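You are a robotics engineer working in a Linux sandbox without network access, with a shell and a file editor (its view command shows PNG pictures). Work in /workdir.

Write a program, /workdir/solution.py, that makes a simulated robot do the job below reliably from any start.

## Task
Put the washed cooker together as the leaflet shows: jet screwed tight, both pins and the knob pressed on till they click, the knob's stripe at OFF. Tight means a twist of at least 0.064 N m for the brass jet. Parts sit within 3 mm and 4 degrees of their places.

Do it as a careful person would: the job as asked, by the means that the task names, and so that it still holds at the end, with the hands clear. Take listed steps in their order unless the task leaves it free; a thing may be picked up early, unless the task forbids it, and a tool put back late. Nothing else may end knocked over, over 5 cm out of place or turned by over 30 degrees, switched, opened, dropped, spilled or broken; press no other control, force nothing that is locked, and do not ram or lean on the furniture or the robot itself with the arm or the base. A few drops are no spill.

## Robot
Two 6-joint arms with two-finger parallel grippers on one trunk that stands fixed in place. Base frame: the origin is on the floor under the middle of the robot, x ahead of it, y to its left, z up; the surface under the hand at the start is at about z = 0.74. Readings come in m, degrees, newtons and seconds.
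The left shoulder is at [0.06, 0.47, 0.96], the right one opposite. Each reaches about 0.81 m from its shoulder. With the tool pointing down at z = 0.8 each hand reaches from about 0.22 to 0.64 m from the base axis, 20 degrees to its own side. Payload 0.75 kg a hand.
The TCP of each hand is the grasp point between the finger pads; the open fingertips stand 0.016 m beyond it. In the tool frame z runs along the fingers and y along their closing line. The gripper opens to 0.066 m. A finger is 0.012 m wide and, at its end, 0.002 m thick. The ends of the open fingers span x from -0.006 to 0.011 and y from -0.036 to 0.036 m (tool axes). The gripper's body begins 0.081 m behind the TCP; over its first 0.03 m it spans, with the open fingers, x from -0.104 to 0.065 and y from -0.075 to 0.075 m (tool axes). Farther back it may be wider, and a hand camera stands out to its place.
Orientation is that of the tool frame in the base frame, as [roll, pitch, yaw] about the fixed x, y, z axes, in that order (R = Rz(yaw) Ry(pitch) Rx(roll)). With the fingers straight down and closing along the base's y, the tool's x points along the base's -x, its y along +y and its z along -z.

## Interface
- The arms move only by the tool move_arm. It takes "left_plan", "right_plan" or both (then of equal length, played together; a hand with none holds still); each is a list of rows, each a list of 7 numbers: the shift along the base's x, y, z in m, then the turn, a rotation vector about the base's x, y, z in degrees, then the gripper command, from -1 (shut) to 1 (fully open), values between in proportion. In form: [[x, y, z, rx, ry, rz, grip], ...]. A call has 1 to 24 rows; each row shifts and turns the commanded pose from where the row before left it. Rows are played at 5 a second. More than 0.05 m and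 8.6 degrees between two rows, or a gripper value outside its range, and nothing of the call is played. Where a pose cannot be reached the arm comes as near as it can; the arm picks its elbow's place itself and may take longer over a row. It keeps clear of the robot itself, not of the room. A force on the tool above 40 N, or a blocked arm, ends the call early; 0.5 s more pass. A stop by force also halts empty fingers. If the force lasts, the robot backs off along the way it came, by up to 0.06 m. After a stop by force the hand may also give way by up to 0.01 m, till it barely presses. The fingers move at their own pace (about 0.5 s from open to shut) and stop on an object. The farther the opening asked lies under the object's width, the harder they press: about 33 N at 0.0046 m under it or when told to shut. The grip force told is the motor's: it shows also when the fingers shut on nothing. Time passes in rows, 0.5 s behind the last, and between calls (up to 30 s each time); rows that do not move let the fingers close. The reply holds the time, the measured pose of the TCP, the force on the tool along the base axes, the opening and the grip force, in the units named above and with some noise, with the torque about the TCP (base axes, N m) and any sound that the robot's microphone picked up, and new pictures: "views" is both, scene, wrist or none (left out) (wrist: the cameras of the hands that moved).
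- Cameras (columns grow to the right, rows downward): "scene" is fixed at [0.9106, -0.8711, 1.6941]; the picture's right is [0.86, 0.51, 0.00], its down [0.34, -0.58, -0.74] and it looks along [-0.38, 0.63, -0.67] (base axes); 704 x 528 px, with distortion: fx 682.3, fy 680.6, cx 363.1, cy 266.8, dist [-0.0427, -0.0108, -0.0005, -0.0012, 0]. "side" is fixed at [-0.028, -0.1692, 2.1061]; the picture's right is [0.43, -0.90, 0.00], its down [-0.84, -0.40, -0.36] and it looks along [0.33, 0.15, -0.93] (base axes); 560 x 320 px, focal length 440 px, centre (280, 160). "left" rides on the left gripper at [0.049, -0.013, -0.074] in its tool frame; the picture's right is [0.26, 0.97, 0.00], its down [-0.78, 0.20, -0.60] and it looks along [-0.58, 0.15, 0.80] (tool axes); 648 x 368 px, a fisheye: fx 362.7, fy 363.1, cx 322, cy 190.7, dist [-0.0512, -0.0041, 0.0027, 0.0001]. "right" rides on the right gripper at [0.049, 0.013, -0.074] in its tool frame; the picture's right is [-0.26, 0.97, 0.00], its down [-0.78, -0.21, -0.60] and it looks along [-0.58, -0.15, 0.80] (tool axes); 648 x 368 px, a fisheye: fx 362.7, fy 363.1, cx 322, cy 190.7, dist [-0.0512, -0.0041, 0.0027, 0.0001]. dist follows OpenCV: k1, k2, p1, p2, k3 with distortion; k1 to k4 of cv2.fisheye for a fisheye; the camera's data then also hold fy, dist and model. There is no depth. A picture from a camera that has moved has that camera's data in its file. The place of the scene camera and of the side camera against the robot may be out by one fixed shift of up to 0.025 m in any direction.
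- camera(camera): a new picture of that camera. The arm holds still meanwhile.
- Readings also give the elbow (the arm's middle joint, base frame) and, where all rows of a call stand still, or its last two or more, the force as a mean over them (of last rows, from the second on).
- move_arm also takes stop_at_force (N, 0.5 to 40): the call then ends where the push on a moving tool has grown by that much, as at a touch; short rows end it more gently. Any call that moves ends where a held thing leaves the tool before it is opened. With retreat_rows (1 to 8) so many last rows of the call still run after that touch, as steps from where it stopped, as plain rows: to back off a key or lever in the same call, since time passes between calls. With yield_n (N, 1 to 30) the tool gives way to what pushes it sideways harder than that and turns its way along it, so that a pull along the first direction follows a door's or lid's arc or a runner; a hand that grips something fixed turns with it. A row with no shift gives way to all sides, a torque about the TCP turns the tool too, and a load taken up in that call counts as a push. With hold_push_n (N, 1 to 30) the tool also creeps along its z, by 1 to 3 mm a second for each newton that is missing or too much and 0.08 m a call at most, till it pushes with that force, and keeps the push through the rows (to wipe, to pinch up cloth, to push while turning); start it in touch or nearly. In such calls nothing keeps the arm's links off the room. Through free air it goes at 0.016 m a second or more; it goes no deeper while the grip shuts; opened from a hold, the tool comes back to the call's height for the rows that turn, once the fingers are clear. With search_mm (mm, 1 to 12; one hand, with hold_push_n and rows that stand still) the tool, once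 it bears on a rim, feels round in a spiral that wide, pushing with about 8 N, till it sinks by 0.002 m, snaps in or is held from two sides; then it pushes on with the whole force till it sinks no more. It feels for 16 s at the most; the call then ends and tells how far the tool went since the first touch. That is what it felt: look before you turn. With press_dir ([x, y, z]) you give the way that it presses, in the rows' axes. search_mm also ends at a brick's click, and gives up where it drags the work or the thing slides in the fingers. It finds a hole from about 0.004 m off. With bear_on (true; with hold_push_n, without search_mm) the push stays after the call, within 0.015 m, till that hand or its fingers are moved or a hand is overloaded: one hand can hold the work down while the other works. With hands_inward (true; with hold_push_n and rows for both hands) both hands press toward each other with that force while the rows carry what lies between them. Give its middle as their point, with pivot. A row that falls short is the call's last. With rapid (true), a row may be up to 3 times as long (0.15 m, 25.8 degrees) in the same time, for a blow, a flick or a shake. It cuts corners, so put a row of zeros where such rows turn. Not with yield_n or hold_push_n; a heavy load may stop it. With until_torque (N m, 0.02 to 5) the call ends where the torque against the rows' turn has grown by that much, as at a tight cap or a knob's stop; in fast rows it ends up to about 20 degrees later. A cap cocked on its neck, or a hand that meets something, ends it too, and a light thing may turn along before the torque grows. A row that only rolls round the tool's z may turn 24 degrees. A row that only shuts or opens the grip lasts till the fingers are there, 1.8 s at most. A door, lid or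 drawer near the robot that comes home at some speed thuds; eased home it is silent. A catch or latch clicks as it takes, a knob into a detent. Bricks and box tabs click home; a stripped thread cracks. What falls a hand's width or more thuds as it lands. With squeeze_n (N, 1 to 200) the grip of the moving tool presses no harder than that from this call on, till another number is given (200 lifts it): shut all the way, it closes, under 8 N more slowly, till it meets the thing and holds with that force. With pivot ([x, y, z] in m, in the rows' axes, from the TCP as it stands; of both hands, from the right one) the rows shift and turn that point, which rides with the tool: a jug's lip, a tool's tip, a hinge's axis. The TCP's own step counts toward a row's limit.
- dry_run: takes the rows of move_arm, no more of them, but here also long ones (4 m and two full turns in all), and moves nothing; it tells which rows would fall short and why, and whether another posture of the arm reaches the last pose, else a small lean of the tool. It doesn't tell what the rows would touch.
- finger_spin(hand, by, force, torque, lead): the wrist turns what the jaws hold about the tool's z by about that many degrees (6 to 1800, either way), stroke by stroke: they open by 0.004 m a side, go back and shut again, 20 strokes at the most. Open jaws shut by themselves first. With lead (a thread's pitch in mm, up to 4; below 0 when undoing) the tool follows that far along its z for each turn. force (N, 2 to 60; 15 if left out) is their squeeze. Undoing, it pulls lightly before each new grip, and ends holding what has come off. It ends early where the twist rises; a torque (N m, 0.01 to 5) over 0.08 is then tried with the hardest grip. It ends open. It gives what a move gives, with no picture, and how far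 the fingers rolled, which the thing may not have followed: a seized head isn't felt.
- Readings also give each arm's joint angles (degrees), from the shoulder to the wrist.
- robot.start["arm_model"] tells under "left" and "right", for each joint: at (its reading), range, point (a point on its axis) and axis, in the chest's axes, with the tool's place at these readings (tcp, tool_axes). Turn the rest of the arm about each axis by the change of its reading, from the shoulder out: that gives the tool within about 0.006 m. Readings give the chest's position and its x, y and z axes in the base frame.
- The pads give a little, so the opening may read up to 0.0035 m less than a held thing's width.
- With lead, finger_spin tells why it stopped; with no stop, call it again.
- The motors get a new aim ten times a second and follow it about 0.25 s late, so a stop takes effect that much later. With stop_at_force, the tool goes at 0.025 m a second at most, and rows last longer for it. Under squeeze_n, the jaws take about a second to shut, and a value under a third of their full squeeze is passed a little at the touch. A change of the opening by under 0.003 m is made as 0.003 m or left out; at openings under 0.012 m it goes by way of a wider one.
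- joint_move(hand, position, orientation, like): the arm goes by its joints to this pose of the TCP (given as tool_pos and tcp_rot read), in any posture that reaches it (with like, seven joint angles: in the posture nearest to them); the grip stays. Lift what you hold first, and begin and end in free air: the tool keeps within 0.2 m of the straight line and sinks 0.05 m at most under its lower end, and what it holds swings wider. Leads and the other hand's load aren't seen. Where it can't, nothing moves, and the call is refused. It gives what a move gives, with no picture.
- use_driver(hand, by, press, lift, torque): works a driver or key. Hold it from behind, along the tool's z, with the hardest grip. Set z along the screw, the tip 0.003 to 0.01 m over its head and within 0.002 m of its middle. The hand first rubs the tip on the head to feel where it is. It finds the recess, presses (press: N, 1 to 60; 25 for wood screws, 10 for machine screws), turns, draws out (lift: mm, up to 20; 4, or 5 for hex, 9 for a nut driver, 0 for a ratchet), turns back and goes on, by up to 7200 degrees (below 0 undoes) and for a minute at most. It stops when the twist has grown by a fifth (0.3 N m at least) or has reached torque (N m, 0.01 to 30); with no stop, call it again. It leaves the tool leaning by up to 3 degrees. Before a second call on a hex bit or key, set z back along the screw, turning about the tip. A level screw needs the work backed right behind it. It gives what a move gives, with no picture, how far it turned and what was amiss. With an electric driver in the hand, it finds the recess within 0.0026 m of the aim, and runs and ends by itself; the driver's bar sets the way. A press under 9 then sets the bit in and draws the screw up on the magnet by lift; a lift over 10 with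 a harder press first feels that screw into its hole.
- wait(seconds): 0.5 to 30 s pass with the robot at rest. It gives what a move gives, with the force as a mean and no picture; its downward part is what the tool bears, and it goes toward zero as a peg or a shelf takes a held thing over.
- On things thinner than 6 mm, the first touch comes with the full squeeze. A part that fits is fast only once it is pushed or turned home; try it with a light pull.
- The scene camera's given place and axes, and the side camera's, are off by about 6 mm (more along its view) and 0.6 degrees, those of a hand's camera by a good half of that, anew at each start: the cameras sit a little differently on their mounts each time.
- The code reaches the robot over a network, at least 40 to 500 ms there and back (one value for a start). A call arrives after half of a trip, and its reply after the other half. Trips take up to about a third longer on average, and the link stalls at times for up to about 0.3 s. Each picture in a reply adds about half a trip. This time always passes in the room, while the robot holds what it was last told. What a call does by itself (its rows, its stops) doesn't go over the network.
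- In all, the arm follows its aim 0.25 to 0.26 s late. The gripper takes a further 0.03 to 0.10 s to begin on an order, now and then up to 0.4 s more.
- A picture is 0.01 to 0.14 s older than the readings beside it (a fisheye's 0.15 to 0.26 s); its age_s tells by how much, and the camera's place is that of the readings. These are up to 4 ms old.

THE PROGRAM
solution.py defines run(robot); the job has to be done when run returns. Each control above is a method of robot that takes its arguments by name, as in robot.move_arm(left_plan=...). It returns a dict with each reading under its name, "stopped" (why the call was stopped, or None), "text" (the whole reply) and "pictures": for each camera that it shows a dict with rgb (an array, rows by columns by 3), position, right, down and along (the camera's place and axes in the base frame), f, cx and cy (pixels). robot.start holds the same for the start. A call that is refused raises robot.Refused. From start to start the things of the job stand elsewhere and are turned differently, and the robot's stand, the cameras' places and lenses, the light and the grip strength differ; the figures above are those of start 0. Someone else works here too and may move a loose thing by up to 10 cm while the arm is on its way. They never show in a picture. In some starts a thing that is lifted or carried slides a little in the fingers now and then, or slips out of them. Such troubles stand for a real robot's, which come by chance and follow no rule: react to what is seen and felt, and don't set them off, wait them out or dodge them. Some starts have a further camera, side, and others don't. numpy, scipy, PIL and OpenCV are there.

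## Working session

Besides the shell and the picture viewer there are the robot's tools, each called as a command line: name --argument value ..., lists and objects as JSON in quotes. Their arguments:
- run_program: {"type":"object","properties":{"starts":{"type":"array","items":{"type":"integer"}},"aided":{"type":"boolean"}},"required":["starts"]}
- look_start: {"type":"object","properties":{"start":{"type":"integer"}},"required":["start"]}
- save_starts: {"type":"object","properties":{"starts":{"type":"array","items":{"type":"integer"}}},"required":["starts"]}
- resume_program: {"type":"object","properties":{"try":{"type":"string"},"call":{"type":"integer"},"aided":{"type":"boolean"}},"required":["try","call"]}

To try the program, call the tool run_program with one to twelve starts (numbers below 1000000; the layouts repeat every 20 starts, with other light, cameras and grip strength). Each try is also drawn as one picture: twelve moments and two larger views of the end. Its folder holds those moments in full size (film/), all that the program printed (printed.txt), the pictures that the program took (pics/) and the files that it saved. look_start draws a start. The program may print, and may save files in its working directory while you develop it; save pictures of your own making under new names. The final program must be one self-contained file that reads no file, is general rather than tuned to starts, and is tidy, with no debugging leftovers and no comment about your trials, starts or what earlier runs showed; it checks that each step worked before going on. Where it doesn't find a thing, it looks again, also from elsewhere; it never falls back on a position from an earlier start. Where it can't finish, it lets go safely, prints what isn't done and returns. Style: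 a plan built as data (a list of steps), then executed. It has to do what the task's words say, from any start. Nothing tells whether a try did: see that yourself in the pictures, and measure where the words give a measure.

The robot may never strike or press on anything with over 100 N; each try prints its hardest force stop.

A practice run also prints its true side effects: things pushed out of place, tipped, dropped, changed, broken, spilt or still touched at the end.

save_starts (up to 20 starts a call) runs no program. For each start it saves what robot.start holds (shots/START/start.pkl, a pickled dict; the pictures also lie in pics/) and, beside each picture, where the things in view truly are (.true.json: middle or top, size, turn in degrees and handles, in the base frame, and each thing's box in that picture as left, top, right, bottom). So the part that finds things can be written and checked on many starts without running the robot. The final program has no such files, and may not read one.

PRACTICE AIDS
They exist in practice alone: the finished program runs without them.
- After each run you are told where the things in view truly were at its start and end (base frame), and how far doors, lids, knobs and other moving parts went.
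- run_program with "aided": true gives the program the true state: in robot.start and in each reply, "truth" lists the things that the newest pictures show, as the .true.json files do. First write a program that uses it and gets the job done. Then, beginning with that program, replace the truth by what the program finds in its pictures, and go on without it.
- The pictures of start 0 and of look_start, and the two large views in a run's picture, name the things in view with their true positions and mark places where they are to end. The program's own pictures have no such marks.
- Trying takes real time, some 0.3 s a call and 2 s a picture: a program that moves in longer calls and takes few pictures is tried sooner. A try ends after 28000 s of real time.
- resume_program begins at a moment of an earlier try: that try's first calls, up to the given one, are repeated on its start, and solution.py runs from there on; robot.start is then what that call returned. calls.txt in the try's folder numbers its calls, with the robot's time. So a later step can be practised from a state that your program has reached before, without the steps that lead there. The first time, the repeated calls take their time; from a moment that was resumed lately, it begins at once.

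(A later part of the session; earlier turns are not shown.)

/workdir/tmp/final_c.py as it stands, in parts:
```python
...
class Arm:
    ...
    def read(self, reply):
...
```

run_program --starts '[444,445,446,447,448,449,450,451]'

```text
start 444: the program ran to its end; ended at 1798 s after 868 calls; force stops 0; side effects: none; picture: runs/058_start444/film.png
truly, at the start (base frame, m): spare cooker body middle [0.48, 0.025, 0.785], turned -88.0 degrees; mixing tube middle [0.626, -0.376, 0.761], turned -90.0 degrees; burner head middle [0.408, -0.188, 0.755], turned -90.0 degrees; brass burner crown middle [0.408, -0.29, 0.754], turned -90.0 degrees; burner cap middle [0.461, -0.375, 0.751], turned -90.0 degrees; drip ring middle [0.578, -0.238, 0.753], turned -90.0 degrees; spare pan support middle [0.565, 0.314, 0.774], turned -90.0 degrees; knob collar middle [0.398, 0.414, 0.748], turned 69.0 degrees; brass jet middle [0.546, -0.377, 0.754], turned 90.0 degrees; spare cooker knob middle [0.393, 0.328, 0.756], turned -90.0 degrees; spark pin middle [0.393, 0.219, 0.765], turned 90.0 degrees; flame sensor middle [0.393, 0.259, 0.765], turned 90.0 degrees; pin block middle [0.393, 0.239, 0.75], turned -90.0 degrees; pan support tray middle [0.511, 0.314, 0.747], turned -90.0 degrees; burner tray middle [0.516, -0.274, 0.747], turned -90.0 degrees
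truly, at the end (base frame, m): spare cooker body middle [0.48, 0.024, 0.785], turned -88.0 degrees; mixing tube middle [0.505, 0.025, 0.809], turned -52.0 degrees; burner head middle [0.505, 0.024, 0.818], turned -121.0 degrees; brass burner crown middle [0.505, 0.025, 0.828], turned -16.0 degrees; burner cap middle [0.505, 0.025, 0.84], turned -102.0 degrees; drip ring middle [0.506, 0.026, 0.819], turned -21.0 degrees; spare pan support middle [0.506, 0.025, 0.84], turned -179.0 degrees; knob collar middle [0.378, -0.067, 0.815], turned 81.0 degrees; spare cooker knob middle [0.378, -0.067, 0.832], turned -88.0 degrees; spark pin middle [0.467, 0.061, 0.831], turned 88.0 degrees; flame sensor middle [0.469, -0.013, 0.832], turned 57.0 degrees; pin block middle [0.392, 0.242, 0.75], turned -92.0 degrees; pan support tray middle [0.511, 0.314, 0.747], turned -90.0 degrees; burner tray middle [0.516, -0.274, 0.747], turned -90.0 degrees
pan support: stopped in row 8 (left hand): the held thing left the tool; the commanded pose is now the measured one
The cooker is put together.

start 445: the program ran to its end; ended at 1516 s after 840 calls; force stops 0; side effects: none; picture: runs/058_start445/film.png
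truly, at the start (base frame, m): spare cooker body middle [0.51, -0.02, 0.785], turned -90.0 degrees; mixing tube middle [0.752, -0.431, 0.757], turned 168.0 degrees; burner head middle [0.422, -0.223, 0.755], turned -102.0 degrees; brass burner crown middle [0.401, -0.323, 0.754], turned -102.0 degrees; burner cap middle [0.435, -0.417, 0.751], turned -102.0 degrees; drip ring middle [0.578, -0.308, 0.753], turned -102.0 degrees; spare pan support middle [0.546, 0.314, 0.774], turned 102.0 degrees; knob collar middle [0.384, 0.38, 0.748], turned -90.0 degrees; brass jet middle [0.518, -0.437, 0.754], turned 78.0 degrees; spare cooker knob middle [0.383, 0.306, 0.756], turned -90.0 degrees; spark pin middle [0.383, 0.197, 0.765], turned 90.0 degrees; flame sensor middle [0.383, 0.237, 0.765], turned 90.0 degrees; pin block middle [0.383, 0.217, 0.75], turned -90.0 degrees; pan support tray middle [0.501, 0.291, 0.747], turned -90.0 degrees; burner tray middle [0.51, -0.33, 0.747], turned -102.0 degrees
truly, at the end (base frame, m): spare cooker body middle [0.463, 0.011, 0.785], turned -91.0 degrees; mixing tube middle [0.488, 0.01, 0.809], turned -133.0 degrees; burner head middle [0.488, 0.01, 0.818], turned -115.0 degrees; brass burner crown middle [0.488, 0.01, 0.828], turned -31.0 degrees; burner cap middle [0.489, 0.01, 0.84], turned -103.0 degrees; drip ring middle [0.488, 0.011, 0.819], turned -19.0 degrees; spare pan support middle [0.487, 0.011, 0.84], turned -1.0 degrees; knob collar middle [0.357, -0.076, 0.815], turned -79.0 degrees; spare cooker knob middle [0.357, -0.076, 0.832], turned -89.0 degrees; spark pin middle [0.452, 0.048, 0.831], turned 88.0 degrees; flame sensor middle [0.451, -0.026, 0.83], turned 31.0 degrees; pin block middle [0.382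, 0.218, 0.75], turned -92.0 degrees; burner tray middle [0.51, -0.33, 0.747], turned -102.0 degrees; pan support tray middle [0.501, 0.291, 0.747], turned -90.0 degrees
brass jet: the fingers met something beside the brass jet
The cooker is put together.

start 446: the program ran to its end; ended at 1648 s after 916 calls; force stops 0; side effects: none; picture: runs/058_start446/film.png
truly, at the start (base frame, m): spare cooker body middle [0.468, -0.012, 0.785], turned -89.0 degrees; mixing tube middle [0.579, -0.435, 0.761], turned 63.0 degrees; burner head middle [0.332, -0.256, 0.755], turned -86.0 degrees; brass burner crown middle [0.338, -0.358, 0.754], turned -86.0 degrees; burner cap middle [0.397, -0.439, 0.751], turned -86.0 degrees; drip ring middle [0.505, -0.295, 0.753], turned -86.0 degrees; spare pan support middle [0.503, 0.288, 0.774], turned -88.0 degrees; knob collar middle [0.327, 0.369, 0.748], turned -88.0 degrees; brass jet middle [0.482, -0.436, 0.754], turned 94.0 degrees; spare cooker knob middle [0.366, 0.308, 0.756], turned -172.0 degrees; spark pin middle [0.335, 0.186, 0.765], turned 92.0 degrees; flame sensor middle [0.333, 0.226, 0.765], turned 92.0 degrees; pin block middle [0.334, 0.206, 0.75], turned -88.0 degrees; pan support tray middle [0.449, 0.286, 0.747], turned -88.0 degrees; burner tray middle [0.445, -0.335, 0.747], turned -86.0 degrees
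truly, at the end (base frame, m): spare cooker body middle [0.467, -0.012, 0.785], turned -89.0 degrees; mixing tube middle [0.492, -0.012, 0.809], turned 98.0 degrees; burner head middle [0.492, -0.012, 0.818], turned -120.0 degrees; brass burner crown middle [0.492, -0.013, 0.828], turned -3.0 degrees; burner cap middle [0.492, -0.013, 0.84], turned 23.0 degrees; drip ring middle [0.491, -0.012, 0.819], turned -57.0 degrees; spare pan support middle [0.492, -0.013, 0.84], turned 180.0 degrees; knob collar middle [0.364, -0.102, 0.815], turned -74.0 degrees; brass jet middle [0.492, -0.012, 0.81], turned -163.0 degrees; spare cooker knob middle [0.364, -0.102, 0.832], turned -89.0 degrees; spark pin middle [0.455, 0.024, 0.831], turned 92.0 degrees; flame sensor middle [0.456, -0.049, 0.831], turned 62.0 degrees; burner tray middle [0.445, -0.335, 0.747], turned -86.0 degrees; pan support tray middle [0.449, 0.286, 0.747], turned -88.0 degrees; pin block middle [0.333, 0.209, 0.75], turned -87.0 degrees
mixing tube: the mixing tube has been moved
The cooker is put together.

start 447: the program ran to its end; ended at 1900 s after 893 calls; force stops 0; side effects: none; picture: runs/058_start447/film.png
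truly, at the start (base frame, m): spare cooker body middle [0.436, -0.015, 0.785], turned -93.0 degrees; mixing tube middle [0.568, -0.435, 0.761], turned -88.0 degrees; burner head middle [0.343, -0.255, 0.755], turned -88.0 degrees; brass burner crown middle [0.347, -0.356, 0.754], turned -88.0 degrees; burner cap middle [0.403, -0.439, 0.751], turned -88.0 degrees; drip ring middle [0.515, -0.298, 0.753], turned -88.0 degrees; spare pan support middle [0.463, 0.277, 0.774], turned -1.0 degrees; knob collar middle [0.319, 0.372, 0.748], turned -90.0 degrees; brass jet middle [0.488, -0.438, 0.754], turned 92.0 degrees; spare cooker knob middle [0.319, 0.298, 0.756], turned -90.0 degrees; spark pin middle [0.319, 0.189, 0.765], turned 90.0 degrees; flame sensor middle [0.319, 0.229, 0.765], turned 90.0 degrees; pin block middle [0.319, 0.209, 0.75], turned -90.0 degrees; pan support tray middle [0.437, 0.284, 0.747], turned -90.0 degrees; burner tray middle [0.454, -0.336, 0.747], turned -88.0 degrees
truly, at the end (base frame, m): spare cooker body middle [0.436, -0.015, 0.785], turned -93.0 degrees; mixing tube middle [0.461, -0.017, 0.809], turned -41.0 degrees; burner head middle [0.462, -0.017, 0.818], turned -102.0 degrees; brass burner crown middle [0.462, -0.016, 0.828], turned -115.0 degrees; burner cap middle [0.463, -0.016, 0.84], turned 19.0 degrees; drip ring middle [0.461, -0.015, 0.819], turned -55.0 degrees; spare pan support middle [0.462, -0.017, 0.84], turned -93.0 degrees; knob collar middle [0.327, -0.097, 0.815], turned -69.0 degrees; spare cooker knob middle [0.327, -0.098, 0.832], turned -93.0 degrees; spark pin middle [0.426, 0.022, 0.831], turned 87.0 degrees; flame sensor middle [0.422, -0.052, 0.831], turned 117.0 degrees; burner tray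 middle [0.454, -0.336, 0.747], turned -88.0 degrees; pan support tray middle [0.437, 0.284, 0.747], turned -90.0 degrees; pin block middle [0.319, 0.209, 0.75], turned -89.0 degrees; blue t-shirt middle [0.513, 0.749, 0.772], its own corners (two of the hem, then the upper outer ends) [[0.434, 0.745, 0.741], [0.506, 0.753, 0.741], [0.562, 0.651, 0.741], [0.458, 0.826, 0.741]], the middle of its top edge [0.597, 0.727, 0.745], 20% lying open
flame sensor: the flame sensor sits askew
The cooker is put together.

start 448: the program ran to its end; ended at 1497 s after 843 calls; force stops 1, the hardest at 40 N; side effects: none; picture: runs/058_start448/film.png
truly, at the start (base frame, m): spare cooker body middle [0.457, -0.025, 0.785], turned -94.0 degrees; mixing tube middle [0.57, -0.433, 0.761], turned -90.0 degrees; burner head middle [0.352, -0.244, 0.755], turned -90.0 degrees; brass burner crown middle [0.352, -0.346, 0.754], turned -90.0 degrees; burner cap middle [0.405, -0.431, 0.751], turned -90.0 degrees; drip ring middle [0.522, -0.294, 0.753], turned -90.0 degrees; spare pan support middle [0.51, 0.286, 0.774], turned -164.0 degrees; knob collar middle [0.328, 0.382, 0.748], turned -84.0 degrees; brass jet middle [0.49, -0.433, 0.754], turned 90.0 degrees; spare cooker knob middle [0.336, 0.309, 0.756], turned -84.0 degrees; spark pin middle [0.348, 0.2, 0.765], turned 96.0 degrees; flame sensor middle [0.344, 0.24, 0.765], turned 96.0 degrees; pin block middle [0.346, 0.22, 0.75], turned -84.0 degrees; pan support tray middle [0.455, 0.308, 0.747], turned -84.0 degrees; burner tray middle [0.46, -0.33, 0.747], turned -90.0 degrees
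truly, at the end (base frame, m): spare cooker body middle [0.457, -0.025, 0.785], turned -94.0 degrees; mixing tube middle [0.482, -0.027, 0.809], turned -46.0 degrees; burner head middle [0.482, -0.027, 0.818], turned -69.0 degrees; brass burner crown middle [0.482, -0.028, 0.828], turned -9.0 degrees; burner cap middle [0.483, -0.028, 0.84], turned -118.0 degrees; drip ring middle [0.481, -0.027, 0.819], turned -92.0 degrees; spare pan support middle [0.481, -0.029, 0.84], turned 175.0 degrees; knob collar middle [0.345, -0.106, 0.815], turned -64.0 degrees; brass jet middle [0.482, -0.026, 0.81], turned 139.0 degrees; spare cooker knob middle [0.346, -0.106, 0.832], turned -94.0 degrees; spark pin middle [0.447, 0.013, 0.831], turned 87.0 degrees; flame sensor middle [0.442, -0.061, 0.832], turned 114.0 degrees; burner tray middle [0.46, -0.33, 0.747], turned -90.0 degrees; pan support tray middle [0.456, 0.307, 0.747], turned -84.0 degrees; pin block middle [0.347, 0.221, 0.75], turned -85.0 degrees; blue t-shirt middle [0.513, 0.75, 0.772], its own corners (two of the hem, then the upper outer ends) [[0.434, 0.745, 0.741], [0.506, 0.754, 0.741], [0.562, 0.651, 0.741], [0.458, 0.826, 0.741]], the middle of its top edge [0.597, 0.727, 0.745], 20% lying open
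burner crown: stopped in row 1 (right hand): the force on the tool passed its limit at 40 N (the readings are from after the stop); the commanded pose is now the measured one
The cooker is put together.

start 449: the program ran to its end; ended at 1525 s after 822 calls; force stops 0; side effects: none; picture: runs/058_start449/film.png
truly, at the start (base frame, m): spare cooker body middle [0.431, -0.029, 0.785], turned -92.0 degrees; mixing tube middle [0.487, -0.427, 0.761], turned 0.0 degrees; burner head middle [0.302, -0.244, 0.755], turned -90.0 degrees; brass burner crown middle [0.302, -0.346, 0.754], turned -90.0 degrees; burner cap middle [0.355, -0.431, 0.751], turned -90.0 degrees; drip ring middle [0.472, -0.294, 0.753], turned -90.0 degrees; spare pan support middle [0.467, 0.283, 0.774], turned -88.0 degrees; knob collar middle [0.292, 0.364, 0.748], turned -88.0 degrees; brass jet middle [0.44, -0.433, 0.754], turned 90.0 degrees; spare cooker knob middle [0.295, 0.29, 0.756], turned -88.0 degrees; spark pin middle [0.3, 0.181, 0.765], turned 92.0 degrees; flame sensor middle [0.298, 0.221, 0.765], turned 92.0 degrees; pin block middle [0.299, 0.201, 0.75], turned -88.0 degrees; pan support tray middle [0.413, 0.281, 0.747], turned -88.0 degrees; burner tray middle [0.41, -0.33, 0.747], turned -90.0 degrees; cooker leaflet middle [0.718, -0.05, 0.873], turned -92.0 degrees
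truly, at the end (base frame, m): spare cooker body middle [0.43, -0.029, 0.785], turned -92.0 degrees; mixing tube middle [0.455, -0.03, 0.809], turned 48.0 degrees; burner head middle [0.456, -0.031, 0.818], turned -91.0 degrees; brass burner crown middle [0.456, -0.032, 0.828], turned -20.0 degrees; burner cap middle [0.456, -0.031, 0.84], turned -103.0 degrees; drip ring middle [0.456, -0.03, 0.819], turned -82.0 degrees; spare pan support middle [0.455, -0.031, 0.84], turned 176.0 degrees; knob collar middle [0.322, -0.112, 0.815], turned -53.0 degrees; spare cooker knob middle [0.322, -0.113, 0.832], turned -92.0 degrees; spark pin middle [0.42, 0.008, 0.831], turned 88.0 degrees; flame sensor middle [0.417, -0.065, 0.831], turned 128.0 degrees; burner tray middle [0.41, -0.33, 0.747], turned -90.0 degrees; pan support tray middle [0.418, 0.279, 0.747], turned -88.0 degrees; pin block middle [0.304, 0.198, 0.75], turned -89.0 degrees; blue t-shirt middle [0.463, 0.749, 0.772], its own corners (two of the hem, then the upper outer ends) [[0.384, 0.745, 0.741], [0.456, 0.753, 0.741], [0.512, 0.651, 0.741], [0.408, 0.826, 0.741]], the middle of its top edge [0.547, 0.727, 0.745], 20% lying open
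The cooker is put together.

start 450: the program ran to its end; ended at 1572 s after 821 calls; force stops 0; side effects: none; picture: runs/058_start450/film.png
truly, at the start (base frame, m): spare cooker body middle [0.408, 0.028, 0.785], turned -88.0 degrees; mixing tube middle [0.527, -0.388, 0.761], turned -90.0 degrees; burner head middle [0.31, -0.199, 0.755], turned -90.0 degrees; brass burner crown middle [0.31, -0.301, 0.754], turned -90.0 degrees; burner cap middle [0.362, -0.386, 0.751], turned -90.0 degrees; drip ring middle [0.48, -0.249, 0.753], turned -90.0 degrees; spare pan support middle [0.472, 0.335, 0.774], turned -89.0 degrees; knob collar middle [0.298, 0.421, 0.748], turned -89.0 degrees; brass jet middle [0.447, -0.388, 0.754], turned 90.0 degrees; spare cooker knob middle [0.276, 0.34, 0.756], turned 160.0 degrees; spark pin middle [0.301, 0.238, 0.765], turned 91.0 degrees; flame sensor middle [0.301, 0.278, 0.765], turned 91.0 degrees; pin block middle [0.301, 0.258, 0.75], turned -89.0 degrees; burner tray middle [0.418, -0.285, 0.747], turned -90.0 degrees; pan support tray middle [0.418, 0.335, 0.747], turned -89.0 degrees
truly, at the end (base frame, m): spare cooker body middle [0.407, 0.028, 0.785], turned -88.0 degrees; mixing tube middle [0.432, 0.029, 0.809], turned -52.0 degrees; burner head middle [0.432, 0.028, 0.818], turned -51.0 degrees; brass burner crown middle [0.432, 0.028, 0.828], turned -16.0 degrees; burner cap middle [0.432, 0.028, 0.84], turned -111.0 degrees; drip ring middle [0.431, 0.029, 0.819], turned -37.0 degrees; spare pan support middle [0.431, 0.029, 0.84], turned -178.0 degrees; knob collar middle [0.305, -0.063, 0.815], turned -25.0 degrees; spare cooker knob middle [0.305, -0.063, 0.832],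 turned -88.0 degrees; spark pin middle [0.394, 0.065, 0.831], turned 93.0 degrees; flame sensor middle [0.396, -0.009, 0.831], turned 77.0 degrees; pan support tray middle [0.418, 0.335, 0.747], turned -89.0 degrees; pin block middle [0.3, 0.26, 0.75], turned -89.0 degrees; burner tray middle [0.418, -0.285, 0.747], turned -90.0 degrees
flame sensor: the fingers met something beside the flame sensor
The cooker is put together.

start 451: the program ran to its end; ended at 1493 s after 814 calls; force stops 0; side effects: none; picture: runs/058_start451/film.png
truly, at the start (base frame, m): spare cooker body middle [0.436, 0.029, 0.785], turned -94.0 degrees; mixing tube middle [0.574, -0.389, 0.761], turned -88.0 degrees; burner head middle [0.35, -0.207, 0.755], turned -88.0 degrees; brass burner crown middle [0.353, -0.309, 0.754], turned -88.0 degrees; burner cap middle [0.409, -0.392, 0.751], turned -88.0 degrees; drip ring middle [0.522, -0.252, 0.753], turned -88.0 degrees; spare pan support middle [0.504, 0.342, 0.774], turned -90.0 degrees; knob collar middle [0.331, 0.429, 0.748], turned -90.0 degrees; brass jet middle [0.494, -0.392, 0.754], turned 92.0 degrees; spare cooker knob middle [0.32, 0.347, 0.756], turned 164.0 degrees; spark pin middle [0.332, 0.246, 0.765], turned 90.0 degrees; flame sensor middle [0.332, 0.286, 0.765], turned 90.0 degrees; pin block middle [0.332, 0.266, 0.75], turned -90.0 degrees; pan support tray middle [0.45, 0.342, 0.747], turned -90.0 degrees; burner tray middle [0.461, -0.29, 0.747], turned -88.0 degrees
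truly, at the end (base frame, m): spare cooker body middle [0.435, 0.029, 0.785], turned -94.0 degrees; mixing tube middle [0.46, 0.027, 0.809], turned -44.0 degrees; burner head middle [0.461, 0.028, 0.818], turned -31.0 degrees; brass burner crown middle [0.46, 0.027, 0.828], turned -115.0 degrees; burner cap middle [0.46, 0.027, 0.84], turned -103.0 degrees; drip ring middle [0.46, 0.028, 0.819], turned -55.0 degrees; spare pan support middle [0.459, 0.028, 0.84], turned -94.0 degrees; knob collar middle [0.324, -0.051, 0.815], turned -94.0 degrees; brass jet middle [0.46, 0.027, 0.81], turned 82.0 degrees; spare cooker knob middle [0.325, -0.052, 0.832], turned -94.0 degrees; spark pin middle [0.426, 0.067, 0.831], turned 76.0 degrees; flame sensor middle [0.421, -0.008, 0.831], turned 81.0 degrees; pan support tray middle [0.45, 0.342, 0.747], turned -90.0 degrees; pin block middle [0.331, 0.267, 0.75], turned -91.0 degrees; burner tray middle [0.461, -0.29, 0.747], turned -88.0 degrees
spark pin: the fingers met something beside the spark pin
The cooker is put together.
```

```bash
cd /workdir; cmp solution.py tmp/final_c.py && echo same; wc -l solution.py; python3 -c "import ast;ast.parse(open('solution.py').read());print('ok')"; grep -nE "open\(|pickle|truth|imwrite|np\.save|np\.load" solution.py | head
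```

```text
same
1978 solution.py
ok
```

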